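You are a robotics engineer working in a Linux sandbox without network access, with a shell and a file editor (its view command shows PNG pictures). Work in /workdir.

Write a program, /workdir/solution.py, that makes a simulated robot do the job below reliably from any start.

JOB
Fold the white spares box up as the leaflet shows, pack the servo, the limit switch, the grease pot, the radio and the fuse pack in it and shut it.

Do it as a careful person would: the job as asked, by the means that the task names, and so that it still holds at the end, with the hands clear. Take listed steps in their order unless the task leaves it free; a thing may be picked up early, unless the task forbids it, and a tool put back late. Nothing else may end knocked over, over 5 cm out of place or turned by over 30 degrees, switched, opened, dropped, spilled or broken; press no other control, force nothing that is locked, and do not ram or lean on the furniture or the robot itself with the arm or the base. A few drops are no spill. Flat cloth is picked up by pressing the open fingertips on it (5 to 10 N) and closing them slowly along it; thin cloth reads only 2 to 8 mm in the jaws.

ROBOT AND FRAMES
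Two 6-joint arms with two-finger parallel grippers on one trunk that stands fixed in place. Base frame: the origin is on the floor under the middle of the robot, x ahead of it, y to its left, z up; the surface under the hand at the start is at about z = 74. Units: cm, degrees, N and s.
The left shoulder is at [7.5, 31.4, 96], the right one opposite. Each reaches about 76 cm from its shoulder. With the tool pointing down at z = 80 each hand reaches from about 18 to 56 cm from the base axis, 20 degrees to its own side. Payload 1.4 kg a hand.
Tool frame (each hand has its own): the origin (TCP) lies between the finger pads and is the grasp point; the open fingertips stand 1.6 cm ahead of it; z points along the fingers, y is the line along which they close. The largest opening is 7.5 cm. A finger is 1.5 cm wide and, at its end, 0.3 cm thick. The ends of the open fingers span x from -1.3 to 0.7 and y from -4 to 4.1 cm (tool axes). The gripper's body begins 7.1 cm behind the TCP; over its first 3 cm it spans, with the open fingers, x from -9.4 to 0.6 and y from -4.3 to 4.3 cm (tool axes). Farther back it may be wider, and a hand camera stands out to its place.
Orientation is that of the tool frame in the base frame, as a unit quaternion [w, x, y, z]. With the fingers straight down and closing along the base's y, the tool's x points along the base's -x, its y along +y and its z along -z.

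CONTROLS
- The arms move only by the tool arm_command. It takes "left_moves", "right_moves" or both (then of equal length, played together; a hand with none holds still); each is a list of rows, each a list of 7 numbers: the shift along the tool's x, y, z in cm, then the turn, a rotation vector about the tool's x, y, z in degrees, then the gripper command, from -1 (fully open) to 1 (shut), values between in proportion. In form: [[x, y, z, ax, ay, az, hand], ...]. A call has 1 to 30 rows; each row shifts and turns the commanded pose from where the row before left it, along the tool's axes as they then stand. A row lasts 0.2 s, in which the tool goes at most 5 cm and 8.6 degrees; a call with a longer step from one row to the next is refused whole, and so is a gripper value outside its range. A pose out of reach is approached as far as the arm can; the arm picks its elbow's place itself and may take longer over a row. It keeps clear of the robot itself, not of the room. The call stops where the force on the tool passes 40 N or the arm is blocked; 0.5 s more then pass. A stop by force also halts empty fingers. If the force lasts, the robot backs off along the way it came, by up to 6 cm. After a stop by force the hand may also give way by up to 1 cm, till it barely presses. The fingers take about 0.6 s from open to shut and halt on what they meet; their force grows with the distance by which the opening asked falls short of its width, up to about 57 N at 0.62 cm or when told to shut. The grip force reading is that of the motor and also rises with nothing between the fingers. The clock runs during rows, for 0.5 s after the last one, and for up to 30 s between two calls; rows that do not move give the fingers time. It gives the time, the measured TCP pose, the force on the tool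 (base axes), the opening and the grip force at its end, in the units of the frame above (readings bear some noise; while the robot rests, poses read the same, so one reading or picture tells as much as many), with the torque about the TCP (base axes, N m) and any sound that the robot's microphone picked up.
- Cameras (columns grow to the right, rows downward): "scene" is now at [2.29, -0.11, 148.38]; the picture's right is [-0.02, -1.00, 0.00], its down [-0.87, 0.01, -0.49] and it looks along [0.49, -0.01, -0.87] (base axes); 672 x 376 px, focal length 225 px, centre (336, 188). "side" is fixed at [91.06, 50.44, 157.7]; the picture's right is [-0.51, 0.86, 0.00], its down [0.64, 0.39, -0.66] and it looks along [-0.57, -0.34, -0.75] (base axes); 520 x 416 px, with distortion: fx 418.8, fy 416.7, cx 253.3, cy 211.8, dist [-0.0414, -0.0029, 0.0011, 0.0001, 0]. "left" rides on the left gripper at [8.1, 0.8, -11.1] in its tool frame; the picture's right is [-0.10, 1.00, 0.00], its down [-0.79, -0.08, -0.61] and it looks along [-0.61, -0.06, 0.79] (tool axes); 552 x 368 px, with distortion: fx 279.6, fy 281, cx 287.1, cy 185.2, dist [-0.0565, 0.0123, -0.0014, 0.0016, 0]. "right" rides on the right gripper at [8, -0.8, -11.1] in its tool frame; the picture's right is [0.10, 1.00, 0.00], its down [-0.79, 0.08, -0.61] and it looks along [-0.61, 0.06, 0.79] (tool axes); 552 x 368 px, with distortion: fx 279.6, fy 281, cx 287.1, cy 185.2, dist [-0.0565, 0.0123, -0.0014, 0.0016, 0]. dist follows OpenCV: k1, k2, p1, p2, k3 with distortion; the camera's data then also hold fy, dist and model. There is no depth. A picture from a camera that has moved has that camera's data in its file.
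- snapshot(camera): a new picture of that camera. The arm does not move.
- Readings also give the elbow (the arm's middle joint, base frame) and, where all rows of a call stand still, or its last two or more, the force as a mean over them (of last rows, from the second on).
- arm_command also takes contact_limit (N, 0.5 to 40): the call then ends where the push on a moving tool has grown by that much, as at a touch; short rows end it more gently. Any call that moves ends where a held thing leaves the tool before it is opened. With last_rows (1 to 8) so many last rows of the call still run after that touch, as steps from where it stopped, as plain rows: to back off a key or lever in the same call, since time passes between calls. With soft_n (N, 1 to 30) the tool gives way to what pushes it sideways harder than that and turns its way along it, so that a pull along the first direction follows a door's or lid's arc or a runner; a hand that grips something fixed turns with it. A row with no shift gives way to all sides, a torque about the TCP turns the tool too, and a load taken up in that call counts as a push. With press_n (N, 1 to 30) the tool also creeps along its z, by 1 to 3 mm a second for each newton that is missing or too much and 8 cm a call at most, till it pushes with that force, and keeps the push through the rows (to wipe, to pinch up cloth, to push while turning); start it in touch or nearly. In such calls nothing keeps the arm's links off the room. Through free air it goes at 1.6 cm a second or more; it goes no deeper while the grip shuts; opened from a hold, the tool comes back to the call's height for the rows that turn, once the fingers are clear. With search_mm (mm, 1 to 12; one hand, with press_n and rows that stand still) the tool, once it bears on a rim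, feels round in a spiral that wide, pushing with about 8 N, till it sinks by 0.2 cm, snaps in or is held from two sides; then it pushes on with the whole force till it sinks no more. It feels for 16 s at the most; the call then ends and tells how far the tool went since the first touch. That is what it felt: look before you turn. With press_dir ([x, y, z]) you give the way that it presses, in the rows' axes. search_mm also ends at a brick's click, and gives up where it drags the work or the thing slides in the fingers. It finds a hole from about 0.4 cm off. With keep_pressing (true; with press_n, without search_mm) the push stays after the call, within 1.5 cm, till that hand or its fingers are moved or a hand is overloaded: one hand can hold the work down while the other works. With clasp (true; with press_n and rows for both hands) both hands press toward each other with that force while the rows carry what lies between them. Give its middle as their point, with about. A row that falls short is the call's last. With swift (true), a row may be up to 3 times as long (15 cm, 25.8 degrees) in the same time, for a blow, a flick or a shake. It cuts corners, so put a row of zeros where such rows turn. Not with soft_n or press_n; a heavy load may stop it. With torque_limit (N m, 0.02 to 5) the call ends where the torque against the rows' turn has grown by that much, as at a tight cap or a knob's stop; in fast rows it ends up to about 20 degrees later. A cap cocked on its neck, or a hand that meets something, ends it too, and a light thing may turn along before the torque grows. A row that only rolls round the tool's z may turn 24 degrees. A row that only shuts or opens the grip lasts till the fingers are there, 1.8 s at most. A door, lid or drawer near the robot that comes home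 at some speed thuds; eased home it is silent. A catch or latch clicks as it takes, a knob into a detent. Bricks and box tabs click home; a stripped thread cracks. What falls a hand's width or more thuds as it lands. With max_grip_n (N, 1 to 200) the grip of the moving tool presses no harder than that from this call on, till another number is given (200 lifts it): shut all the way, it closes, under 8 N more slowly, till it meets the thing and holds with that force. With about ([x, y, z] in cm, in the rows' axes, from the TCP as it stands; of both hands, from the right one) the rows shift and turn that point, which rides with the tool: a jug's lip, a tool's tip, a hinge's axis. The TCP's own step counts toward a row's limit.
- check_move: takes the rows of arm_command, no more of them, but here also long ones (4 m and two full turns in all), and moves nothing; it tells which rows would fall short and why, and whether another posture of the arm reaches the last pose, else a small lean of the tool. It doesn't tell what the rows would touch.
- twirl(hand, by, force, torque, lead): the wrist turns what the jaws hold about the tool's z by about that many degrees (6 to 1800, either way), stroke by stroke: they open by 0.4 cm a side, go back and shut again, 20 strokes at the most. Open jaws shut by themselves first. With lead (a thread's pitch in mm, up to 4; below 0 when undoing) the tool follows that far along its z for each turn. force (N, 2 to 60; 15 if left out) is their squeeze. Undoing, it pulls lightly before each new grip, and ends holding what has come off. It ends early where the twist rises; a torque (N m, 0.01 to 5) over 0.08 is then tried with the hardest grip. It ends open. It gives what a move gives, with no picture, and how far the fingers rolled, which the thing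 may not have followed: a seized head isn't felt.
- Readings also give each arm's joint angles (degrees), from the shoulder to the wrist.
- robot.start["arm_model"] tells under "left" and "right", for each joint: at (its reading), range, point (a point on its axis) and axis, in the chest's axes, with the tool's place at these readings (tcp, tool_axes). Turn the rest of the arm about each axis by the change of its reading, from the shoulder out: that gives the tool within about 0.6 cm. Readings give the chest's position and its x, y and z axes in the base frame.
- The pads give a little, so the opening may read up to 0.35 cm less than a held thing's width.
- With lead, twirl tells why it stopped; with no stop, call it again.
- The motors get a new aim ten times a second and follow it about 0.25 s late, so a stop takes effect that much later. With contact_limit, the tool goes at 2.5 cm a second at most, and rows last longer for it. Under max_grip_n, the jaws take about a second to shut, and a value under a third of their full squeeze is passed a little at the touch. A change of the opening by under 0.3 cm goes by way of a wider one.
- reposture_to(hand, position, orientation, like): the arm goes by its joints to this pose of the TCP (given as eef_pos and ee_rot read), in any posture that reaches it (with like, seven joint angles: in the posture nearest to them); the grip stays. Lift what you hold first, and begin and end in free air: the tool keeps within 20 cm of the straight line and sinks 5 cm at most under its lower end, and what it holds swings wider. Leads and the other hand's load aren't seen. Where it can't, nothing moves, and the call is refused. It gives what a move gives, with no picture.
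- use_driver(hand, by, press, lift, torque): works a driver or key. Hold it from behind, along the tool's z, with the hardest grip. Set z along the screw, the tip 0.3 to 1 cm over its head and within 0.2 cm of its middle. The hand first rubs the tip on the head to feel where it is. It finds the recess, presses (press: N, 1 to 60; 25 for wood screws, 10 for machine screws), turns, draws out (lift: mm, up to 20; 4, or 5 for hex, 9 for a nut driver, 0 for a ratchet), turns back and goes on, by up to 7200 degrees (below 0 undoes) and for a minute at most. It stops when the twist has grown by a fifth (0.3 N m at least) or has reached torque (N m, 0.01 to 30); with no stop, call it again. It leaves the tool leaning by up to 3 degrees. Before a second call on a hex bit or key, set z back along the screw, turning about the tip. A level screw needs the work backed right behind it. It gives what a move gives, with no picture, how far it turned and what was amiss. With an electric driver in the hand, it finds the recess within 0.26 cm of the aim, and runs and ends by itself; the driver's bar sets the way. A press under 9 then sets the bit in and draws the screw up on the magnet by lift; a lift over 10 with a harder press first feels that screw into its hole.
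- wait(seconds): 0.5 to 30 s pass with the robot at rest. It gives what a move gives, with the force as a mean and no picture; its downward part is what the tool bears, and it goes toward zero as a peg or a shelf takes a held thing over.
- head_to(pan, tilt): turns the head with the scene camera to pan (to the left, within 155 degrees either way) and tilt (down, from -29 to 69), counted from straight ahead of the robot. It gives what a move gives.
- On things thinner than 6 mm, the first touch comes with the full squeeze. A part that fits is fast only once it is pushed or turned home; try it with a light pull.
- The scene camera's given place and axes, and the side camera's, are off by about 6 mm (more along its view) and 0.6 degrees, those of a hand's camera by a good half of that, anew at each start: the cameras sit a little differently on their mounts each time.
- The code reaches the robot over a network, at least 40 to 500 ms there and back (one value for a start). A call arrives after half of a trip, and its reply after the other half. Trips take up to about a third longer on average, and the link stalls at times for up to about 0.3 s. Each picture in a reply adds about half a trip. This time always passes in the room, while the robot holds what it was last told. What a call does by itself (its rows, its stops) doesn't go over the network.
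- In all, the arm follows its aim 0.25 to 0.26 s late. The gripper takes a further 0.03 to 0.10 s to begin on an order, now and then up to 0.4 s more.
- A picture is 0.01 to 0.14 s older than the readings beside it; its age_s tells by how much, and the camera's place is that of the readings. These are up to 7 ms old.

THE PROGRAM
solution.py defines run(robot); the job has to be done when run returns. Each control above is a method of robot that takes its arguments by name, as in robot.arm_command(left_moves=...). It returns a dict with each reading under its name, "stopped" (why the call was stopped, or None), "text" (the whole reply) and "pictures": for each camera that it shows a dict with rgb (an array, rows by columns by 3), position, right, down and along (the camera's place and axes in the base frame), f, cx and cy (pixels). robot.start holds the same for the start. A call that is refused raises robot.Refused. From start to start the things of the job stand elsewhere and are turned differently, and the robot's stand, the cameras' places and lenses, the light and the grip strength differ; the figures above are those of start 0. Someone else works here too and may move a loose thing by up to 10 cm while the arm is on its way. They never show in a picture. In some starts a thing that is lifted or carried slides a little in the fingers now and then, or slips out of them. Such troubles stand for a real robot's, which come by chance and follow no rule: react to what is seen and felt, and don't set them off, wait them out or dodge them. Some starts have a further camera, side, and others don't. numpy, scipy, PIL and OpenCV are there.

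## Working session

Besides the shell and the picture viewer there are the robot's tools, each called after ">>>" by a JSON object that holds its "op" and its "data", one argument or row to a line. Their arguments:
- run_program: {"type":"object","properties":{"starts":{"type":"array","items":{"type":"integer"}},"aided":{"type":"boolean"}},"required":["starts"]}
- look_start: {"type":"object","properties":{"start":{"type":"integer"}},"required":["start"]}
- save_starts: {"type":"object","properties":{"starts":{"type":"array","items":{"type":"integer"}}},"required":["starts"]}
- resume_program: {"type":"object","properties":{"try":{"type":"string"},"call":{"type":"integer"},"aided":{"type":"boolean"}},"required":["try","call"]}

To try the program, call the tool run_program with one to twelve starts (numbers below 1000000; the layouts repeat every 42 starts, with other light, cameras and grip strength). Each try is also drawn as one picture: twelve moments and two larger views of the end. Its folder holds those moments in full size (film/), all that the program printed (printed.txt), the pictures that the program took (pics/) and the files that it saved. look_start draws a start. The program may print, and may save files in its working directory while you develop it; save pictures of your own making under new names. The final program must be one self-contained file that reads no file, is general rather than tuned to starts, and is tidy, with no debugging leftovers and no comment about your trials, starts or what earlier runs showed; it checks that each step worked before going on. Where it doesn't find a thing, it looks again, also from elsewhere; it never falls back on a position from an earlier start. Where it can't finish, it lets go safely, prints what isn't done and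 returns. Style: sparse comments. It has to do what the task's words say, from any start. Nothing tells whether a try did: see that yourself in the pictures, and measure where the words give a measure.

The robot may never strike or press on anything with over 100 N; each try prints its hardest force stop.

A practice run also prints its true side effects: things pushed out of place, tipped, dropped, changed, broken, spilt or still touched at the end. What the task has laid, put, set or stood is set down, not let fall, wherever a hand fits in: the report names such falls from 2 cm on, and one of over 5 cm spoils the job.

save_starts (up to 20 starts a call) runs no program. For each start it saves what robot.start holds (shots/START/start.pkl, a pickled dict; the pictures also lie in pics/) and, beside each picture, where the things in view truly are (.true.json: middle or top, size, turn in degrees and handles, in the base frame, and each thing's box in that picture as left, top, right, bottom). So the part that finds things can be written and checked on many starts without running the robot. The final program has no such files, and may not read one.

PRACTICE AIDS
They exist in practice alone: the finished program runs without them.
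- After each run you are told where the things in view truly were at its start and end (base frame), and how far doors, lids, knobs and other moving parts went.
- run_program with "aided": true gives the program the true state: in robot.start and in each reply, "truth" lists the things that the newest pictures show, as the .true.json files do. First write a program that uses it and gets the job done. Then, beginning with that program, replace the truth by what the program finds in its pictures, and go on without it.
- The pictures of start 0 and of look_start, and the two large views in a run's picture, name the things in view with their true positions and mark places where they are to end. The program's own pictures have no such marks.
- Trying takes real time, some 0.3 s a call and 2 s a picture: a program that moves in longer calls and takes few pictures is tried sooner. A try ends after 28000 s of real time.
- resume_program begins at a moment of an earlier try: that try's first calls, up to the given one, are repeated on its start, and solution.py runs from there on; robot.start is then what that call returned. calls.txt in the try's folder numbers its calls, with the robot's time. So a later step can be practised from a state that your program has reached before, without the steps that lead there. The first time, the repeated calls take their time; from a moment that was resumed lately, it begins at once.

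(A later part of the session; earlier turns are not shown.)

>>> {"op": "run_program", "data": {
  "starts": [30,9],
  "aided": true
}}

```text
start 30: the program ran to its end; ended at 198 s after 87 calls; force stops 0; side effects: none; picture: runs/082_start30/film.png
truly, at the start (base frame, cm): white spares box middle [33.3, 9.5, 74.1], turned 13.0 degrees; servo middle [31.9, -19.7, 75.0], turned 158.0 degrees; white spares box inside top [33.3, 9.7, 74.3], turned 13.0 degrees; limit switch middle [51.8, -20.8, 74.9], turned 26.0 degrees; grease pot middle [53.2, -7.2, 75.2], turned 119.0 degrees; radio middle [35.9, 48.1, 75.0], turned 132.0 degrees; fuse pack middle [52.1, 43.6, 75.1], turned -73.0 degrees; battery cell middle [28.5, -42.5, 75.7], turned -90.0 degrees; line sensor middle [29.0, -36.5, 75.8], turned -90.0 degrees; battery cell middle [28.5, -48.0, 75.7], turned -90.0 degrees; long spacer middle [40.0, -40.6, 76.3], turned -90.0 degrees; parts board middle [33.5, -46.5, 75.0], turned -90.0 degrees; long spacer middle [40.0, -44.8, 76.3], turned -90.0 degrees; long spacer middle [40.0, -36.4, 76.3], turned -90.0 degrees; long spacer middle [40.0, -49.0, 76.3], turned -90.0 degrees; gear motor middle [28.0, -54.5, 75.9], turned -90.0 degrees
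truly, at the end (base frame, cm): white spares box middle [33.3, 9.5, 74.1], turned 13.0 degrees; servo middle [31.9, -19.7, 75.0], turned 158.0 degrees; white spares box inside top [33.3, 9.7, 74.3], turned 13.0 degrees; limit switch middle [51.8, -20.8, 74.9], turned 26.0 degrees; grease pot middle [53.2, -7.2, 75.2], turned 119.0 degrees; radio middle [35.9, 48.1, 75.0], turned 132.0 degrees; fuse pack middle [52.1, 43.6, 75.1], turned -73.0 degrees; battery cell middle [28.5, -48.0, 75.7], turned -90.0 degrees; gear motor middle [28.0, -54.5, 75.9], turned -90.0 degrees; battery cell middle [28.5, -42.5, 75.7], turned -90.0 degrees; white spares box lid flap middle [25.9, 42.0, 74.1], turned to 0.0 degrees (shut 90.0, open 0.0); parts board middle [33.5, -46.5, 75.0], turned -90.0 degrees; rover wheel middle [39.0, -55.5, 77.6], turned -172.0 degrees; line sensor middle [29.0, -36.5, 75.8], turned -90.0 degrees; long spacer middle [40.0, -49.0, 76.3], turned -90.0 degrees; long spacer middle [40.0, -44.8, 76.3], turned -90.0 degrees
truly, parts that move: white spares box lid flap turns from 90 (shut) to 0 (open) degrees: 0 at the start, 0 to 0 on the way, 0 at the end; white spares box right back ear turns from 90 (shut) to 0 (open) degrees: 0 at the start, 0 to 0 on the way, 0 at the end; white spares box right lid wing turns from 90 (shut) to 0 (open) degrees: 0 at the start, 0 to 0 on the way, 0 at the end; white spares box back wall turns from 90 (shut) to 0 (open) degrees: -0 at the start, -0 to -0 on the way, -0 at the end; white spares box lid turns from 90 (shut) to 0 (open) degrees: 0 at the start, 0 to 0 on the way, 0 at the end; white spares box left lid wing turns from 90 (shut) to 0 (open) degrees: 0 at the start, 0 to 0 on the way, 0 at the end; white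 spares box right side turns from 90 (shut) to 0 (open) degrees: 0 at the start, 0 to 0 on the way, 0 at the end; white spares box left back ear turns from 90 (shut) to 0 (open) degrees: 0 at the start, 0 to 0 on the way, 0 at the end

start 9: the program ran to its end; ended at 232 s after 90 calls; force stops 0; side effects: none; picture: runs/082_start9/film.png
truly, at the start (base frame, cm): white spares box middle [49.1, 7.4, 74.1], turned 33.0 degrees; servo middle [40.9, -19.5, 75.0], turned 22.0 degrees; white spares box inside top [49.0, 7.6, 74.3], turned 33.0 degrees; limit switch middle [74.2, -16.5, 74.9], turned -107.0 degrees; grease pot middle [52.0, -18.9, 75.2], turned 6.0 degrees; radio middle [41.2, 50.1, 75.0], turned 98.0 degrees; fuse pack middle [52.1, 48.2, 75.1], turned 29.0 degrees; white spares box left lid wing middle [28.1, 21.3, 74.1], turned to 0.0 degrees (shut 90.0, open 0.0); white spares box lid middle [36.7, 26.5, 74.1], turned to -0.0 degrees (shut 90.0, open 0.0); white spares box lid flap middle [31.0, 35.5, 74.1], turned to 0.0 degrees (shut 90.0, open 0.0); white spares box left back ear middle [33.5, 11.1, 74.1], turned to 0.0 degrees (shut 90.0, open 0.0); white spares box back wall middle [42.8, 17.2, 74.1], turned to -0.0 degrees (shut 90.0, open 0.0); white spares box left side middle [39.8, 1.4, 74.1], turned to 0.0 degrees (shut 90.0, open 0.0); white spares box right lid wing middle [45.1, 32.3, 74.1], turned to 0.0 degrees (shut 90.0, open 0.0); white spares box left front ear middle [46.2, -8.4, 74.1], turned to -0.0 degrees (shut 90.0, open 0.0); white spares box right back ear middle [52.1, 23.2, 74.1], turned to 0.0 degrees (shut 90.0, open 0.0)
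truly, at the end (base frame, cm): white spares box middle [49.1, 7.4, 74.1], turned 33.0 degrees; servo middle [40.9, -19.5, 75.0], turned 22.0 degrees; white spares box inside top [49.0, 7.6, 74.3], turned 33.0 degrees; limit switch middle [74.2, -16.5, 74.9], turned -107.0 degrees; grease pot middle [52.0, -18.9, 75.2], turned 6.0 degrees; radio middle [41.2, 50.1, 75.0], turned 98.0 degrees; fuse pack middle [52.1, 48.2, 75.1], turned 29.0 degrees; white spares box lid flap middle [31.0, 35.5, 74.1], turned to 0.0 degrees (shut 90.0, open 0.0); gear motor middle [43.0, -49.5, 75.9], turned -90.0 degrees; battery cell middle [43.5, -43.0, 75.7], turned -90.0 degrees; battery cell middle [43.5, -37.5, 75.7], turned -90.0 degrees; white spares box lid middle [36.7, 26.5, 74.1], turned to -0.0 degrees (shut 90.0, open 0.0); white spares box right lid wing middle [45.1, 32.3, 74.1], turned to 0.0 degrees (shut 90.0, open 0.0); line sensor middle [44.0, -31.5, 75.8], turned -90.0 degrees; parts board middle [48.5, -41.5, 75.0], turned -90.0 degrees; white spares box left lid wing middle [28.1, 21.3, 74.1], turned to 0.0 degrees (shut 90.0, open 0.0)
truly, parts that move: white spares box left lid wing turns from 90 (shut) to 0 (open) degrees: 0 at the start, 0 to 0 on the way, 0 at the end; white spares box lid turns from 90 (shut) to 0 (open) degrees: -0 at the start, -0 to -0 on the way, -0 at the end; white spares box lid flap turns from 90 (shut) to 0 (open) degrees: 0 at the start, 0 to 0 on the way, 0 at the end; white spares box left back ear turns from 90 (shut) to 0 (open) degrees: 0 at the start, 0 to 0 on the way, 0 at the end; white spares box back wall turns from 90 (shut) to 0 (open) degrees: -0 at the start, -0 to -0 on the way, -0 at the end; white spares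 box left side turns from 90 (shut) to 0 (open) degrees: 0 at the start, 0 to 0 on the way, 0 at the end; white spares box right lid wing turns from 90 (shut) to 0 (open) degrees: 0 at the start, 0 to 0 on the way, 0 at the end; white spares box left front ear turns from 90 (shut) to 0 (open) degrees: -0 at the start, -0 to -0 on the way, -0 at the end
```

```bash
cd /workdir; cat runs/082_*/log.txt | cut -c1-220; ./bf
```

```text
[45 91r] survey B=(32.7,9.7,12.8) true(33.3,9.5,13) 
hover left 26 29 1 1
hover left 26 29 -1 1
hover left 26 29 1 1
hover right 25 -24 1 2
hover right 25 -24 -1 1
hover right 25 -24 1 1
hover left 25 12 1 2
skip 25 12 -1
hover left 25 12 1 1
missed room [-1.  32.6]
[60 128r] look   B=(32.6,9.7,12.8) true(33.3,9.5,13)  share 0.96
regained {'servo': array([ 31.34, -19.2 ]), 'limit switch': array([ 51.14, -21.  ]), 'grease pot': array([52.34, -6.9 ]), 'radio': array([35.84, 47.7 ]), 'fuse pack': array([51.74, 43.8 ])}
0  servo 1.09/0 limit 1.32/0 greas 1.37/0 radio 1.26/0 fuse  1.21/0
1  servo 0.44/36 limit 0.10/89 greas 1.47/0 radio 0.44/1 fuse  0.94/0
2  servo 0.33/37 limit 0.36/3 greas 1.22/1 radio 1.20/0 fuse  1.35/0
3  servo 1.08/1 limit 1.24/1 greas 1.39/2 radio -0.00/122 fuse  0.06/77
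4  servo 0.40/48 limit 1.17/1 greas 1.38/0 radio -0.00/122 fuse  1.36/0
5  servo 0.36/29 limit 1.24/0 greas 1.57/1 radio -0.00/122 fuse  0.03/72
6  servo 0.33/52 limit 0.00/64 greas 0.00/59 radio 0.49/0 fuse  1.38/0
7  servo 0.27/27 limit 0.57/2 greas 0.02/16 radio 0.00/122 fuse  0.01/79
[45 95r] survey B=(48.6,8.6,34.6) true(49.1,7.4,33) 
hover left 26 29 1 1
hover left 26 29 -1 1
hover left 26 29 1 1
hover right 25 -24 1 2
hover right 25 -24 -1 1
hover right 25 -24 1 1
hover left 25 12 1 2
skip 25 12 -1
hover left 25 12 1 1
missed room [-1.  32.6]
[60 134r] look   B=(48.6,8.6,34.6) true(49.1,7.4,33)  share 0.95
regained {'servo': array([ 41.25, -18.83]), 'limit switch': array([ 73.95, -14.33]), 'grease pot': array([ 52.05, -17.63]), 'radio': array([39.45, 50.17]), 'fuse pack': array([50.55, 49.57])}
0  servo 1.04/0 limit 1.04/0 greas 1.32/0 radio 1.09/0 fuse  1.24/0
1  servo 0.79/1 limit 0.73/0 greas 0.28/3 radio 0.00/94 fuse  0.06/63
2  servo 0.37/47 limit 0.86/0 greas 0.01/61 radio 0.99/0 fuse  0.00/49
3  servo 0.34/64 limit 0.69/1 greas 0.98/1 radio 1.27/0 fuse  1.47/0
4  servo 1.06/0 limit 0.82/1 greas 0.58/0 radio 0.00/95 fuse  0.08/76
5  servo 0.42/57 limit 0.03/32 greas 1.26/0 radio 0.00/119 fuse  0.04/71
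6  servo 0.68/0 limit 1.03/0 greas 1.50/0 radio 0.00/85 fuse  0.07/75
7  servo 0.30/62 limit 0.00/68 greas 0.00/71 radio 1.39/1 fuse  1.48/0
8  servo 0.01/30 limit 0.70/1 greas 0.04/14 radio 0.00/95 fuse  0.08/77
  2382  15273 119069 solution.py
```

>>> {"op": "run_program", "data": {
  "starts": [1059,1060,1080,1082,1087,1088,1090,1089,1061,1084,1053,1070],
  "aided": false
}}

```text
start 1059: the program ran to its end; ended at 2132 s after 1029 calls; force stops 2, the hardest at 42 N; side effects: none; picture: runs/083_start1059/film.png
truly, at the start (base frame, cm): white spares box middle [49.1, 7.4, 74.1], turned 33.0 degrees; servo middle [40.9, -19.5, 75.0], turned 22.0 degrees; white spares box inside top [49.0, 7.6, 74.3], turned 33.0 degrees; limit switch middle [74.2, -16.5, 74.9], turned -107.0 degrees; grease pot middle [52.0, -18.9, 75.2], turned 6.0 degrees; radio middle [41.2, 50.1, 75.0], turned 98.0 degrees; fuse pack middle [52.1, 48.2, 75.1], turned 29.0 degrees; white spares box left lid wing middle [28.1, 21.3, 74.1], turned to 0.0 degrees (shut 90.0, open 0.0); white spares box lid middle [36.7, 26.5, 74.1], turned to -0.0 degrees (shut 90.0, open 0.0); white spares box left side middle [39.8, 1.4, 74.1], turned to 0.0 degrees (shut 90.0, open 0.0); white spares box lid flap middle [31.0, 35.5, 74.1], turned to 0.0 degrees (shut 90.0, open 0.0); white spares box left back ear middle [33.5, 11.1, 74.1], turned to 0.0 degrees (shut 90.0, open 0.0); white spares box back wall middle [42.8, 17.2, 74.1], turned to -0.0 degrees (shut 90.0, open 0.0); white spares box right lid wing middle [45.1, 32.3, 74.1], turned to 0.0 degrees (shut 90.0, open 0.0); white spares box left front ear middle [46.2, -8.4, 74.1], turned to -0.0 degrees (shut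 90.0, open 0.0); white spares box right back ear middle [52.1, 23.2, 74.1], turned to 0.0 degrees (shut 90.0, open 0.0)
truly, at the end (base frame, cm): white spares box middle [41.6, -1.8, 74.1], turned 8.0 degrees; servo middle [46.3, -5.6, 75.3], turned -173.0 degrees; white spares box inside top [41.6, -1.6, 74.3], turned 8.0 degrees; limit switch middle [76.6, -15.1, 74.9], turned -119.0 degrees; grease pot middle [52.0, -18.9, 75.2], turned 6.0 degrees; radio middle [41.2, 50.1, 75.0], turned 98.0 degrees; fuse pack middle [52.1, 48.2, 75.1], turned 29.0 degrees; gear motor middle [43.0, -49.5, 75.9], turned -90.0 degrees; white spares box lid flap middle [36.9, 29.8, 76.1], turned to 72.5 degrees (shut 90.0, open 0.0); battery cell middle [43.5, -43.0, 75.7], turned -90.0 degrees; battery cell middle [43.5, -37.5, 75.7], turned -90.0 degrees; line sensor middle [44.0, -31.5, 75.8], turned -90.0 degrees; parts board middle [48.5, -41.5, 75.0], turned -90.0 degrees; white spares box left lid wing middle [30.2, 19.8, 76.1], turned to 90.6 degrees (shut 90.0, open 0.0); rover wheel middle [54.0, -50.5, 77.6], turned -172.0 degrees; white spares box lid middle [38.3, 20.7, 74.1], turned to -0.0 degrees (shut 90.0, open 0.0)
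truly, parts that move: white spares box left lid wing turns from 90 (shut) to 0 (open) degrees: 0 at the start, 0 to 154 on the way, 90.6 at the end; white spares box lid turns from 90 (shut) to 0 (open) degrees: -0 at the start, -0.3 to 7.6 on the way, -0 at the end; white spares box left side turns from 90 (shut) to 0 (open) degrees: 0 at the start, 0 to 133 on the way, 89.6 at the end; white spares box lid flap turns from 90 (shut) to 0 (open) degrees: 0 at the start, 0 to 124.2 on the way, 72.5 at the end; white spares box left back ear turns from 90 (shut) to 0 (open) degrees: 0 at the start, -0.2 to 157.2 on the way, 89.5 at the end; white spares box back wall turns from 90 (shut) to 0 (open) degrees: -0 at the start, -9.6 to 8.5 on the way, 0 at the end; white spares box right lid wing turns from 90 (shut) to 0 (open) degrees: 0 at the start, 0 to 158 on the way, 93.8 at the end; white spares box left front ear turns from 90 (shut) to 0 (open) degrees: -0 at the start, -0 to 140.8 on the way, 89.6 at the end
Setback: the limit switch is out of reach.
Setback: the limit switch is out of reach.
Setback: the limit switch is out of reach.
Setback: the limit switch is out of reach.
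Not done: pack the parts; raise the back wall; shut the lid

start 1060: the program ran to its end; ended at 1772 s after 1007 calls; force stops 0; side effects: none; picture: runs/083_start1060/film.png
truly, at the start (base frame, cm): white spares box middle [43.2, 4.8, 74.1], turned 14.0 degrees; servo middle [34.3, -28.9, 75.0], turned 135.0 degrees; white spares box inside top [43.2, 5.0, 74.3], turned 14.0 degrees; limit switch middle [36.7, -19.7, 74.9], turned 120.0 degrees; grease pot middle [43.6, -20.0, 75.2], turned 162.0 degrees; radio middle [52.0, 41.1, 75.0], turned -84.0 degrees; fuse pack middle [40.7, 48.5, 75.1], turned 166.0 degrees; white spares box left front ear middle [35.2, -9.2, 74.1], turned to -0.0 degrees (shut 90.0, open 0.0); white spares box left side middle [32.4, 2.2, 74.1], turned to 0.0 degrees (shut 90.0, open 0.0); white spares box front wall middle [46.0, -6.5, 74.1], turned to -0.0 degrees (shut 90.0, open 0.0); white spares box left back ear middle [29.7, 13.4, 74.1], turned to 0.0 degrees (shut 90.0, open 0.0); white spares box wall top middle [46.6, -9.2, 74.1], turned to -0.0 degrees (shut 90.0, open 0.0); white spares box left lid wing middle [27.9, 24.8, 74.1], turned to 0.0 degrees (shut 90.0, open 0.0); white spares box inner wall middle [47.3, -11.9, 74.1], turned to 0.0 degrees (shut 90.0, open 0.0); white spares box back wall middle [40.4, 16.1, 74.1], turned to -0.0 degrees (shut 90.0, open 0.0); white spares box lid middle [37.8, 26.9, 74.1], turned to 0.0 degrees (shut 90.0, open 0.0)
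truly, at the end (base frame, cm): white spares box middle [38.5, -5.9, 74.1], turned -11.0 degrees; servo middle [33.5, -9.5, 75.3], turned 169.0 degrees; white spares box inside top [38.5, -5.7, 74.3], turned -11.0 degrees; limit switch middle [42.1, -11.6, 75.2], turned -102.0 degrees; grease pot middle [39.0, -5.5, 75.5], turned 140.0 degrees; radio middle [34.3, -1.8, 75.3], turned 80.0 degrees; fuse pack middle [44.3, -2.4, 75.4], turned 80.0 degrees; battery cell middle [38.5, -47.5, 75.7], turned -90.0 degrees; battery cell middle [38.5, -53.0, 75.7], turned -90.0 degrees; line sensor middle [39.0, -41.5, 75.8], turned -90.0 degrees; gear motor middle [38.0, -59.5, 75.9], turned -90.0 degrees; parts board middle [43.5, -51.5, 75.0], turned -90.0 degrees; long spacer middle [50.0, -49.8, 76.3], turned -90.0 degrees; long spacer middle [50.0, -45.6, 76.3], turned -90.0 degrees; long spacer middle [50.0, -54.0, 76.3], turned -90.0 degrees; rover wheel middle [49.0, -60.5, 77.6], turned -172.0 degrees
truly, parts that move: white spares box left front ear turns from 90 (shut) to 0 (open) degrees: -0 at the start, -0 to 141.5 on the way, 89.6 at the end; white spares box left side turns from 90 (shut) to 0 (open) degrees: 0 at the start, 0 to 131.3 on the way, 89 at the end; white spares box front wall turns from 90 (shut) to 0 (open) degrees: -0 at the start, -1.3 to 93.4 on the way, 89.5 at the end; white spares box left back ear turns from 90 (shut) to 0 (open) degrees: 0 at the start, -0.3 to 156.7 on the way, 90.3 at the end; white spares box wall top turns from 90 (shut) to 0 (open) degrees: -0 at the start, -2.5 to 86 on the way, 83 at the end; white spares box left lid wing turns from 90 (shut) to 0 (open) degrees: 0 at the start, 0 to 152.4 on the way, 87.1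 at the end; white spares box inner wall turns from 90 (shut) to 0 (open) degrees: 0 at the start, 0 to 130.3 on the way, 96.1 at the end; white spares box back wall turns from 90 (shut) to 0 (open) degrees: -0 at the start, -2.7 to 90.5 on the way, 88.1 at the end
The box is folded, packed and shut.

start 1080: the program ran to its end; ended at 2123 s after 1178 calls; force stops 1, the hardest at 40 N; side effects: none; picture: runs/083_start1080/film.png
truly, at the start (base frame, cm): white spares box middle [33.3, 9.5, 74.1], turned 13.0 degrees; servo middle [31.9, -19.7, 75.0], turned 158.0 degrees; white spares box inside top [33.3, 9.7, 74.3], turned 13.0 degrees; limit switch middle [51.8, -20.8, 74.9], turned 26.0 degrees; grease pot middle [53.2, -7.2, 75.2], turned 119.0 degrees; radio middle [35.9, 48.1, 75.0], turned 132.0 degrees; fuse pack middle [52.1, 43.6, 75.1], turned -73.0 degrees; white spares box back wall middle [30.7, 20.8, 74.1], turned to -0.0 degrees (shut 90.0, open 0.0); white spares box right back ear middle [41.5, 23.2, 74.1], turned to 0.0 degrees (shut 90.0, open 0.0); white spares box lid middle [28.3, 31.7, 74.1], turned to 0.0 degrees (shut 90.0, open 0.0); white spares box left front ear middle [25.1, -4.4, 74.1], turned to -0.0 degrees (shut 90.0, open 0.0); white spares box right lid wing middle [38.0, 34.2, 74.1], turned to 0.0 degrees (shut 90.0, open 0.0); white spares box left back ear middle [19.9, 18.3, 74.1], turned to 0.0 degrees (shut 90.0, open 0.0); white spares box wall top middle [36.5, -4.6, 74.1], turned to -0.0 degrees (shut 90.0, open 0.0); white spares box front wall middle [35.9, -1.8, 74.1], turned to -0.0 degrees (shut 90.0, open 0.0); white spares box inner wall middle [37.1, -7.2, 74.1], turned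 to 0.0 degrees (shut 90.0, open 0.0)
truly, at the end (base frame, cm): white spares box middle [38.7, -8.0, 74.1], turned -10.0 degrees; servo middle [33.5, -11.3, 75.3], turned -100.0 degrees; white spares box inside top [38.7, -7.8, 74.3], turned -10.0 degrees; limit switch middle [42.3, -13.6, 75.2], turned 170.0 degrees; grease pot middle [38.7, -8.4, 75.5], turned -101.0 degrees; radio middle [37.6, -3.2, 75.3], turned -10.0 degrees; fuse pack middle [44.0, -4.8, 75.4], turned -101.0 degrees; battery cell middle [28.5, -48.0, 75.7], turned -90.0 degrees; gear motor middle [28.0, -54.5, 75.9], turned -90.0 degrees; battery cell middle [28.5, -42.5, 75.7], turned -90.0 degrees; parts board middle [33.5, -46.5, 75.0], turned -90.0 degrees; line sensor middle [29.0, -36.5, 75.8], turned -90.0 degrees; rover wheel middle [39.0, -55.5, 77.6], turned -172.0 degrees; long spacer middle [40.0, -49.0, 76.3], turned -90.0 degrees; long spacer middle [40.0, -44.8, 76.3], turned -90.0 degrees; long spacer middle [40.0, -40.6, 76.3], turned -90.0 degrees
truly, parts that move: white spares box back wall turns from 90 (shut) to 0 (open) degrees: -0 at the start, -5.4 to 90.5 on the way, 88 at the end; white spares box right back ear turns from 90 (shut) to 0 (open) degrees: 0 at the start, 0 to 156.9 on the way, 90.2 at the end; white spares box lid turns from 90 (shut) to 0 (open) degrees: 0 at the start, -1.5 to 91.8 on the way, 91.8 at the end; white spares box left front ear turns from 90 (shut) to 0 (open) degrees: -0 at the start, -0.1 to 140.8 on the way, 89.6 at the end; white spares box right lid wing turns from 90 (shut) to 0 (open) degrees: 0 at the start, 0 to 159.7 on the way, 94 at the end; white spares box left back ear turns from 90 (shut) to 0 (open) degrees: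 0 at the start, -0.3 to 156.6 on the way, 90.2 at the end; white spares box wall top turns from 90 (shut) to 0 (open) degrees: -0 at the start, -6.5 to 88.7 on the way, 86.1 at the end; white spares box front wall turns from 90 (shut) to 0 (open) degrees: -0 at the start, -0.5 to 91.7 on the way, 89.4 at the end
The box is folded, packed and shut.

start 1082: the program ran to its end; ended at 1720 s after 793 calls; force stops 0; side effects: none; picture: runs/083_start1082/film.png
truly, at the start (base frame, cm): white spares box middle [43.2, 2.2, 74.1], turned -26.0 degrees; servo middle [34.7, -21.1, 75.0], turned -95.0 degrees; white spares box inside top [43.2, 2.3, 74.3], turned -26.0 degrees; limit switch middle [31.5, -29.3, 74.9], turned 76.0 degrees; grease pot middle [55.5, -20.0, 75.2], turned -63.0 degrees; radio middle [39.4, 42.3, 75.0], turned -151.0 degrees; fuse pack middle [41.8, 55.9, 75.1], turned -66.0 degrees; white spares box left front ear middle [28.0, -3.6, 74.1], turned to -0.0 degrees (shut 90.0, open 0.0); white spares box inner wall middle [35.7, -13.3, 74.1], turned to 0.0 degrees (shut 90.0, open 0.0); white spares box wall top middle [36.9, -10.8, 74.1], turned to -0.0 degrees (shut 90.0, open 0.0); white spares box front wall middle [38.1, -8.3, 74.1], turned to -0.0 degrees (shut 90.0, open 0.0); white spares box left side middle [33.1, 7.0, 74.1], turned to 0.0 degrees (shut 90.0, open 0.0); white spares box right front ear middle [48.0, -13.3, 74.1], turned to -0.0 degrees (shut 90.0, open 0.0); white spares box left lid wing middle [44.1, 27.3, 74.1], turned to 0.0 degrees (shut 90.0, open 0.0); white spares box right side middle [53.2, -2.7, 74.1], turned to 0.0 degrees (shut 90.0, open 0.0); line sensor middle [39.0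, -36.5, 75.8], turned -90.0 degrees
truly, at the end (base frame, cm): white spares box middle [40.2, -2.0, 74.1], turned -7.0 degrees; servo middle [35.1, -5.5, 75.3], turned -97.0 degrees; white spares box inside top [40.2, -1.8, 74.3], turned -7.0 degrees; limit switch middle [43.9, -7.6, 75.2], turned 173.0 degrees; grease pot middle [39.9, -2.6, 75.5], turned 171.0 degrees; radio middle [37.4, 3.3, 75.3], turned 173.0 degrees; fuse pack middle [45.8, 1.6, 75.4], turned 84.0 degrees; battery cell middle [38.5, -48.0, 75.7], turned -90.0 degrees; gear motor middle [38.0, -54.5, 75.9], turned -90.0 degrees; battery cell middle [38.5, -42.5, 75.7], turned -90.0 degrees; line sensor middle [39.0, -36.5, 75.8], turned -90.0 degrees; parts board middle [43.5, -46.5, 75.0], turned -90.0 degrees; rover wheel middle [49.0, -55.5, 77.6], turned -172.0 degrees; long spacer middle [50.0, -49.0, 76.3], turned -90.0 degrees; long spacer middle [50.0, -44.8, 76.3], turned -90.0 degrees; long spacer middle [50.0, -40.6, 76.3], turned -90.0 degrees
truly, parts that move: white spares box left front ear turns from 90 (shut) to 0 (open) degrees: -0 at the start, -0.6 to 140.6 on the way, 89.6 at the end; white spares box inner wall turns from 90 (shut) to 0 (open) degrees: 0 at the start, 0 to 134.8 on the way, 92.3 at the end; white spares box wall top turns from 90 (shut) to 0 (open) degrees: -0 at the start, -0.7 to 90.1 on the way, 86.9 at the end; white spares box front wall turns from 90 (shut) to 0 (open) degrees: -0 at the start, -0.5 to 93.5 on the way, 89.4 at the end; white spares box left side turns from 90 (shut) to 0 (open) degrees: 0 at the start, 0 to 131.2 on the way, 89.2 at the end; white spares box right front ear turns from 90 (shut) to 0 (open) degrees: -0 at the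 start, -0.1 to 141.8 on the way, 89.6 at the end; white spares box left lid wing turns from 90 (shut) to 0 (open) degrees: 0 at the start, 0 to 157 on the way, 91.8 at the end; white spares box right side turns from 90 (shut) to 0 (open) degrees: 0 at the start, 0 to 130.6 on the way, 89.2 at the end
The box is folded, packed and shut.

start 1087: the program ran to its end; ended at 1486 s after 830 calls; force stops 0; side effects: none; picture: runs/083_start1087/film.png
truly, at the start (base frame, cm): white spares box middle [44.1, 0.3, 74.1], turned -19.0 degrees; servo middle [37.1, -26.3, 75.0], turned -127.0 degrees; white spares box inside top [44.2, 0.5, 74.3], turned -19.0 degrees; limit switch middle [56.6, -25.7, 74.9], turned -39.0 degrees; grease pot middle [44.3, -26.3, 75.2], turned 7.0 degrees; radio middle [55.5, 50.1, 75.0], turned 139.0 degrees; fuse pack middle [42.0, 45.3, 75.1], turned 14.0 degrees; battery cell middle [38.5, -47.5, 75.7], turned -90.0 degrees; line sensor middle [39.0, -41.5, 75.8], turned -90.0 degrees; battery cell middle [38.5, -53.0, 75.7], turned -90.0 degrees; gear motor middle [38.0, -59.5, 75.9], turned -90.0 degrees; parts board middle [43.5, -51.5, 75.0], turned -90.0 degrees; long spacer middle [50.0, -45.6, 76.3], turned -90.0 degrees; long spacer middle [50.0, -41.4, 76.3], turned -90.0 degrees; long spacer middle [50.0, -49.8, 76.3], turned -90.0 degrees; long spacer middle [50.0, -54.0, 76.3], turned -90.0 degrees
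truly, at the end (base frame, cm): white spares box middle [40.1, 0.1, 74.1], turned -6.0 degrees; servo middle [35.2, -3.6, 75.3], turned -95.0 degrees; white spares box inside top [40.1, 0.3, 74.3], turned -6.0 degrees; limit switch middle [44.1, -4.5, 75.2], turned -6.0 degrees; grease pot middle [40.2, -0.7, 75.5], turned 30.0 degrees; radio middle [45.1, 2.9, 75.3], turned 85.0 degrees; fuse pack middle [35.4, 4.7, 75.4], turned -95.0 degrees; battery cell middle [38.5, -47.5, 75.7], turned -90.0 degrees; battery cell middle [38.5, -53.0, 75.7], turned -90.0 degrees; line sensor middle [39.0, -41.5, 75.8], turned -90.0 degrees; gear motor middle [38.0, -59.5, 75.9], turned -90.0 degrees; parts board middle [43.5, -51.5, 75.0], turned -90.0 degrees; long spacer middle [50.0, -49.8, 76.3], turned -90.0 degrees; long spacer middle [50.0, -45.6, 76.3], turned -90.0 degrees; long spacer middle [50.0, -54.0, 76.3], turned -90.0 degrees; long spacer middle [50.0, -41.4, 76.3], turned -90.0 degrees
truly, parts that move: white spares box lid turns from 90 (shut) to 0 (open) degrees: 0 at the start, -1.7 to 92.6 on the way, 92.6 at the end; white spares box back wall turns from 90 (shut) to 0 (open) degrees: -0 at the start, -8.7 to 90.5 on the way, 88.5 at the end; white spares box right lid wing turns from 90 (shut) to 0 (open) degrees: 0 at the start, 0 to 160.5 on the way, 94.8 at the end; white spares box left lid wing turns from 90 (shut) to 0 (open) degrees: 0 at the start, 0 to 154.1 on the way, 87.8 at the end; white spares box right back ear turns from 90 (shut) to 0 (open) degrees: 0 at the start, 0 to 153.6 on the way, 90.7 at the end; white spares box left back ear turns from 90 (shut) to 0 (open) degrees: 0 at the start, -0.8 to 157.3 on the way, 90.8 at the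 end; white spares box lid flap turns from 90 (shut) to 0 (open) degrees: 0 at the start, 0 to 123.2 on the way, 87.3 at the end; white spares box right side turns from 90 (shut) to 0 (open) degrees: 0 at the start, 0 to 129.4 on the way, 89.1 at the end
The box is folded, packed and shut.

start 1088: the program ran to its end; ended at 1660 s after 921 calls; force stops 0; side effects: none; picture: runs/083_start1088/film.png
truly, at the start (base frame, cm): white spares box middle [38.5, -2.0, 74.1], turned -4.0 degrees; servo middle [38.6, -31.0, 75.0], turned -164.0 degrees; white spares box inside top [38.5, -1.9, 74.3], turned -4.0 degrees; limit switch middle [25.2, -35.0, 74.9], turned -56.0 degrees; grease pot middle [62.5, -28.8, 75.2], turned 14.0 degrees; radio middle [52.1, 38.6, 75.0], turned 127.0 degrees; fuse pack middle [28.7, 44.6, 75.1], turned 136.0 degrees; white spares box wall top middle [37.6, -16.4, 74.1], turned to -0.0 degrees (shut 90.0, open 0.0); white spares box inner wall middle [37.4, -19.2, 74.1], turned to 0.0 degrees (shut 90.0, open 0.0); white spares box front wall middle [37.7, -13.6, 74.1], turned to -0.0 degrees (shut 90.0, open 0.0); white spares box right front ear middle [48.8, -14.4, 74.1], turned to -0.0 degrees (shut 90.0, open 0.0); white spares box left front ear middle [26.6, -13.1, 74.1], turned to -0.0 degrees (shut 90.0, open 0.0); white spares box left back ear middle [28.1, 10.2, 74.1], turned to 0.0 degrees (shut 90.0, open 0.0); white spares box back wall middle [39.2, 9.6, 74.1], turned to -0.0 degrees (shut 90.0, open 0.0); white spares box left lid wing middle [29.8, 21.6, 74.1], turned to 0.0 degrees (shut 90.0, open 0.0); white spares box lid middle [39.9, 20.7, 74.1], turned to 0.0 degrees (shut 90.0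, open 0.0)
truly, at the end (base frame, cm): white spares box middle [35.2, -9.3, 74.1], turned 15.0 degrees; servo middle [31.8, -14.3, 75.3], turned -77.0 degrees; white spares box inside top [35.1, -9.1, 74.3], turned 15.0 degrees; limit switch middle [40.4, -13.1, 75.2], turned 102.0 degrees; grease pot middle [35.6, -9.5, 75.5], turned 105.0 degrees; radio middle [32.6, -4.7, 75.3], turned 15.0 degrees; fuse pack middle [39.0, -4.8, 75.4], turned -74.0 degrees; line sensor middle [34.0, -46.5, 75.8], turned -90.0 degrees; battery cell middle [33.5, -52.5, 75.7], turned -90.0 degrees; battery cell middle [33.5, -58.0, 75.7], turned -90.0 degrees; parts board middle [38.5, -56.5, 75.0], turned -90.0 degrees; gear motor middle [33.0, -64.5, 75.9], turned -90.0 degrees; long spacer middle [45.0, -46.4, 76.3], turned -90.0 degrees; long spacer middle [45.0, -50.6, 76.3], turned -90.0 degrees; long spacer middle [45.0, -54.8, 76.3], turned -90.0 degrees; long spacer middle [45.0, -59.0, 76.3], turned -90.0 degrees
truly, parts that move: white spares box wall top turns from 90 (shut) to 0 (open) degrees: -0 at the start, -1.3 to 80.4 on the way, 78.7 at the end; white spares box inner wall turns from 90 (shut) to 0 (open) degrees: 0 at the start, 0 to 138.6 on the way, 100.3 at the end; white spares box front wall turns from 90 (shut) to 0 (open) degrees: -0 at the start, -0.5 to 96 on the way, 89.5 at the end; white spares box right front ear turns from 90 (shut) to 0 (open) degrees: -0 at the start, -0 to 141.8 on the way, 89.6 at the end; white spares box left front ear turns from 90 (shut) to 0 (open) degrees: -0 at the start, -0.4 to 140.3 on the way, 89.6 at the end; white spares box left back ear turns from 90 (shut) to 0 (open) degrees: 0 at the start, 0 to 157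 on the way, 90 at the end; white spares box back wall turns from 90 (shut) to 0 (open) degrees: -0 at the start, -3.1 to 90.5 on the way, 87.5 at the end; white spares box left lid wing turns from 90 (shut) to 0 (open) degrees: 0 at the start, 0 to 158.7 on the way, 93.8 at the end
The box is folded, packed and shut.

start 1090: the program ran to its end; ended at 1659 s after 930 calls; force stops 0; side effects: none; picture: runs/083_start1090/film.png
truly, at the start (base frame, cm): white spares box middle [46.3, 2.7, 74.1], turned -15.0 degrees; servo middle [63.8, -17.4, 75.0], turned 58.0 degrees; white spares box inside top [46.3, 2.8, 74.3], turned -15.0 degrees; limit switch middle [53.3, -22.6, 74.9], turned 147.0 degrees; grease pot middle [61.1, -24.5, 75.2], turned -91.0 degrees; radio middle [41.1, 50.8, 75.0], turned -4.0 degrees; fuse pack middle [55.9, 47.5, 75.1], turned -172.0 degrees; white spares box left back ear middle [38.6, 16.7, 74.1], turned to 0.0 degrees (shut 90.0, open 0.0); white spares box left lid wing middle [42.4, 27.6, 74.1], turned to 0.0 degrees (shut 90.0, open 0.0); battery cell middle [38.5, -42.5, 75.7], turned -90.0 degrees; battery cell middle [38.5, -48.0, 75.7], turned -90.0 degrees; line sensor middle [39.0, -36.5, 75.8], turned -90.0 degrees; white spares box left side middle [35.6, 5.5, 74.1], turned to 0.0 degrees (shut 90.0, open 0.0); gear motor middle [38.0, -54.5, 75.9], turned -90.0 degrees; white spares box back wall middle [49.3, 13.9, 74.1], turned to -0.0 degrees (shut 90.0, open 0.0); parts board middle [43.5, -46.5, 75.0], turned -90.0 degrees
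truly, at the end (base frame, cm): white spares box middle [40.5, 0.4, 74.1], turned -8.0 degrees; servo middle [35.5, -3.2, 75.3], turned -11.0 degrees; white spares box inside top [40.5, 0.6, 74.3], turned -8.0 degrees; limit switch middle [44.3, -5.0, 75.2], turned 172.0 degrees; grease pot middle [40.4, 0.4, 75.5], turned -100.0 degrees; radio middle [35.7, 3.3, 75.3], turned -97.0 degrees; fuse pack middle [45.9, 3.8, 75.4], turned 83.0 degrees; battery cell middle [38.5, -48.0, 75.7], turned -90.0 degrees; battery cell middle [38.5, -42.5, 75.7], turned -90.0 degrees; gear motor middle [38.0, -54.5, 75.9], turned -90.0 degrees; line sensor middle [39.0, -36.5, 75.8], turned -90.0 degrees; parts board middle [43.5, -46.5, 75.0], turned -90.0 degrees; rover wheel middle [49.0, -55.5, 77.6], turned -172.0 degrees; long spacer middle [50.0, -49.0, 76.3], turned -90.0 degrees; long spacer middle [50.0, -44.8, 76.3], turned -90.0 degrees; long spacer middle [50.0, -40.6, 76.3], turned -90.0 degrees
truly, parts that move: white spares box left back ear turns from 90 (shut) to 0 (open) degrees: 0 at the start, 0 to 156.9 on the way, 90.6 at the end; white spares box left lid wing turns from 90 (shut) to 0 (open) degrees: 0 at the start, 0 to 155.8 on the way, 87.7 at the end; white spares box left side turns from 90 (shut) to 0 (open) degrees: 0 at the start, 0 to 129.7 on the way, 89.1 at the end; white spares box back wall turns from 90 (shut) to 0 (open) degrees: -0 at the start, -4.1 to 90.5 on the way, 88.3 at the end; white spares box lid turns from 90 (shut) to 0 (open) degrees: 0 at the start, -1.6 to 92.7 on the way, 92.7 at the end; white spares box right lid wing turns from 90 (shut) to 0 (open) degrees: 0 at the start, 0 to 157.3 on the way, 93.1 at the end;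 white spares box right back ear turns from 90 (shut) to 0 (open) degrees: 0 at the start, 0 to 152.7 on the way, 90.5 at the end; white spares box lid flap turns from 90 (shut) to 0 (open) degrees: 0 at the start, 0 to 123.6 on the way, 87.2 at the end
The box is folded, packed and shut.

start 1089: the program ran to its end; ended at 1668 s after 842 calls; force stops 0; side effects: none; picture: runs/083_start1089/film.png
truly, at the start (base frame, cm): white spares box middle [45.5, 4.5, 74.1], turned -20.0 degrees; servo middle [49.1, -23.3, 75.0], turned 117.0 degrees; white spares box inside top [45.5, 4.6, 74.3], turned -20.0 degrees; limit switch middle [40.7, -19.0, 74.9], turned 152.0 degrees; grease pot middle [73.3, -16.0, 75.2], turned 152.0 degrees; radio middle [56.4, 45.5, 75.0], turned -35.0 degrees; fuse pack middle [37.8, 50.0, 75.1], turned 30.0 degrees; white spares box left front ear middle [31.0, -2.7, 74.1], turned to -0.0 degrees (shut 90.0, open 0.0); white spares box inner wall middle [39.6, -11.6, 74.1], turned to 0.0 degrees (shut 90.0, open 0.0); white spares box wall top middle [40.5, -9.0, 74.1], turned to -0.0 degrees (shut 90.0, open 0.0); white spares box front wall middle [41.5, -6.4, 74.1], turned to -0.0 degrees (shut 90.0, open 0.0); white spares box left side middle [35.0, 8.3, 74.1], turned to 0.0 degrees (shut 90.0, open 0.0); white spares box right front ear middle [51.9, -10.4, 74.1], turned to -0.0 degrees (shut 90.0, open 0.0); white spares box right side middle [55.9, 0.7, 74.1], turned to 0.0 degrees (shut 90.0, open 0.0); white spares box left back ear middle [39.0, 19.2, 74.1], turned to 0.0 degrees (shut 90.0, open 0.0); line sensor middle [44.0, -36.5, 75.8], turned -90.0 degrees
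truly, at the end (base frame, cm): white spares box middle [41.4, -2.8, 74.1], turned -1.0 degrees; servo middle [45.7, -6.9, 75.3], turned 86.0 degrees; white spares box inside top [41.4, -2.6, 74.3], turned -1.0 degrees; limit switch middle [36.2, -7.1, 75.2], turned 90.0 degrees; grease pot middle [41.1, -3.4, 75.5], turned -122.0 degrees; radio middle [36.4, -0.6, 75.3], turned -91.0 degrees; fuse pack middle [46.5, 1.9, 75.4], turned -91.0 degrees; battery cell middle [43.5, -48.0, 75.7], turned -90.0 degrees; gear motor middle [43.0, -54.5, 75.9], turned -90.0 degrees; battery cell middle [43.5, -42.5, 75.7], turned -90.0 degrees; line sensor middle [44.0, -36.5, 75.8], turned -90.0 degrees; parts board middle [48.5, -46.5, 75.0], turned -90.0 degrees; rover wheel middle [54.0, -55.5, 77.6], turned -172.0 degrees; long spacer middle [55.0, -49.0, 76.3], turned -90.0 degrees; long spacer middle [55.0, -44.8, 76.3], turned -90.0 degrees; long spacer middle [55.0, -40.6, 76.3], turned -90.0 degrees
truly, parts that move: white spares box left front ear turns from 90 (shut) to 0 (open) degrees: -0 at the start, -0 to 140.9 on the way, 89.6 at the end; white spares box inner wall turns from 90 (shut) to 0 (open) degrees: 0 at the start, 0 to 126.5 on the way, 91.5 at the end; white spares box wall top turns from 90 (shut) to 0 (open) degrees: -0 at the start, -0.9 to 90.3 on the way, 87.6 at the end; white spares box front wall turns from 90 (shut) to 0 (open) degrees: -0 at the start, -0.8 to 92.7 on the way, 89.4 at the end; white spares box left side turns from 90 (shut) to 0 (open) degrees: 0 at the start, 0 to 132.2 on the way, 89.2 at the end; white spares box right front ear turns from 90 (shut) to 0 (open) degrees: -0 at the start, -0.2 to 140.9 on the way, 89.6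 at the end; white spares box right side turns from 90 (shut) to 0 (open) degrees: 0 at the start, 0 to 132.5 on the way, 89.2 at the end; white spares box left back ear turns from 90 (shut) to 0 (open) degrees: 0 at the start, 0 to 157.5 on the way, 90.5 at the end
The box is folded, packed and shut.

start 1061: the program ran to its end; ended at 1773 s after 960 calls; force stops 0; side effects: none; picture: runs/083_start1061/film.png
truly, at the start (base frame, cm): white spares box middle [50.7, 5.8, 74.1], turned 16.0 degrees; servo middle [71.1, -10.8, 75.0], turned -27.0 degrees; white spares box inside top [50.7, 6.0, 74.3], turned 16.0 degrees; limit switch middle [61.6, -18.4, 74.9], turned -178.0 degrees; grease pot middle [68.4, -19.6, 75.2], turned -144.0 degrees; radio middle [47.7, 48.2, 75.0], turned 109.0 degrees; fuse pack middle [59.2, 56.4, 75.1], turned -46.0 degrees; white spares box left lid wing middle [34.6, 25.1, 74.1], turned to 0.0 degrees (shut 90.0, open 0.0); white spares box left back ear middle [36.8, 13.8, 74.1], turned to 0.0 degrees (shut 90.0, open 0.0); white spares box lid middle [44.4, 27.6, 74.1], turned to -0.0 degrees (shut 90.0, open 0.0); white spares box back wall middle [47.5, 17.0, 74.1], turned to -0.0 degrees (shut 90.0, open 0.0); white spares box lid flap middle [41.5, 37.9, 74.1], turned to 0.0 degrees (shut 90.0, open 0.0); battery cell middle [48.5, -43.0, 75.7], turned -90.0 degrees; gear motor middle [48.0, -49.5, 75.9], turned -90.0 degrees; white spares box left side middle [40.0, 2.7, 74.1], turned to 0.0 degrees (shut 90.0, open 0.0); battery cell middle [48.5, -37.5, 75.7], turned -90.0 degrees
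truly, at the end (base frame, cm): white spares box middle [49.2, 0.9, 74.1], turned 18.0 degrees; servo middle [45.9, -4.3, 75.3], turned 105.0 degrees; white spares box inside top [49.2, 1.0, 74.3], turned 18.0 degrees; limit switch middle [55.2, -2.2, 75.2], turned -162.0 degrees; grease pot middle [49.9, 0.9, 75.5], turned 108.0 degrees; radio middle [45.9, 5.6, 75.3], turned 19.0 degrees; fuse pack middle [52.6, 6.4, 75.4], turned -72.0 degrees; gear motor middle [48.0, -49.5, 75.9], turned -90.0 degrees; battery cell middle [48.5, -43.0, 75.7], turned -90.0 degrees; battery cell middle [48.5, -37.5, 75.7], turned -90.0 degrees; line sensor middle [49.0, -31.5, 75.8], turned -90.0 degrees; parts board middle [53.5, -41.5, 75.0], turned -90.0 degrees; rover wheel middle [59.0, -50.5, 77.6], turned -172.0 degrees; long spacer middle [60.0, -44.0, 76.3], turned -90.0 degrees; long spacer middle [60.0, -39.8, 76.3], turned -90.0 degrees; long spacer middle [60.0, -35.6, 76.3], turned -90.0 degrees
truly, parts that move: white spares box left lid wing turns from 90 (shut) to 0 (open) degrees: 0 at the start, -0.1 to 159 on the way, 91 at the end; white spares box left back ear turns from 90 (shut) to 0 (open) degrees: 0 at the start, 0 to 157.7 on the way, 90.5 at the end; white spares box lid turns from 90 (shut) to 0 (open) degrees: -0 at the start, -1.6 to 92.8 on the way, 92.8 at the end; white spares box back wall turns from 90 (shut) to 0 (open) degrees: -0 at the start, -5.4 to 90.5 on the way, 88.2 at the end; white spares box lid flap turns from 90 (shut) to 0 (open) degrees: 0 at the start, 0 to 123.3 on the way, 87.1 at the end; white spares box left side turns from 90 (shut) to 0 (open) degrees: 0 at the start, 0 to 129.3 on the way, 89.2 at the end; white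 spares box right lid wing turns from 90 (shut) to 0 (open) degrees: 0 at the start, 0 to 159.9 on the way, 94.7 at the end; white spares box right back ear turns from 90 (shut) to 0 (open) degrees: 0 at the start, 0 to 156.7 on the way, 90.4 at the end
The box is folded, packed and shut.

start 1084: the program ran to its end; ended at 2260 s after 1246 calls; force stops 1, the hardest at 40 N; side effects: none; picture: runs/083_start1084/film.png
truly, at the start (base frame, cm): white spares box middle [49.1, -8.2, 74.1], turned 11.0 degrees; servo middle [72.7, -32.9, 75.0], turned 20.0 degrees; white spares box inside top [49.0, -8.1, 74.3], turned 11.0 degrees; limit switch middle [59.5, -32.3, 74.9], turned -137.0 degrees; grease pot middle [44.5, -32.1, 75.2], turned 157.0 degrees; radio middle [55.5, 36.5, 75.0], turned 19.0 degrees; fuse pack middle [64.6, 32.7, 75.1], turned 8.0 degrees; battery cell middle [48.5, -58.0, 75.7], turned -90.0 degrees; battery cell middle [48.5, -52.5, 75.7], turned -90.0 degrees; gear motor middle [48.0, -64.5, 75.9], turned -90.0 degrees; line sensor middle [49.0, -46.5, 75.8], turned -90.0 degrees; parts board middle [53.5, -56.5, 75.0], turned -90.0 degrees; white spares box lid flap middle [42.8, 24.5, 74.1], turned to 0.0 degrees (shut 90.0, open 0.0); rover wheel middle [59.0, -65.5, 77.6], turned -172.0 degrees; long spacer middle [60.0, -54.8, 76.3], turned -90.0 degrees; long spacer middle [60.0, -59.0, 76.3], turned -90.0 degrees
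truly, at the end (base frame, cm): white spares box middle [49.8, 0.0, 74.1], turned 20.0 degrees; servo middle [47.8, -5.4, 75.3], turned 20.0 degrees; white spares box inside top [49.8, 0.1, 74.3], turned 20.0 degrees; limit switch middle [56.0, -2.8, 75.2], turned -71.0 degrees; grease pot middle [50.2, 0.4, 75.5], turned -125.0 degrees; radio middle [51.3, 6.2, 75.3], turned 20.0 degrees; fuse pack middle [43.7, 2.3, 75.4], turned -70.0 degrees; line sensor middle [49.0, -46.5, 75.8], turned -90.0 degrees; battery cell middle [48.5, -52.5, 75.7], turned -90.0 degrees; battery cell middle [48.5, -58.0, 75.7], turned -90.0 degrees; gear motor middle [48.0, -64.5, 75.9], turned -90.0 degrees; parts board middle [53.5, -56.5, 75.0], turned -90.0 degrees; long spacer middle [60.0, -46.4, 76.3], turned -90.0 degrees; long spacer middle [60.0, -50.6, 76.3], turned -90.0 degrees; long spacer middle [60.0, -54.8, 76.3], turned -90.0 degrees; long spacer middle [60.0, -59.0, 76.3], turned -90.0 degrees
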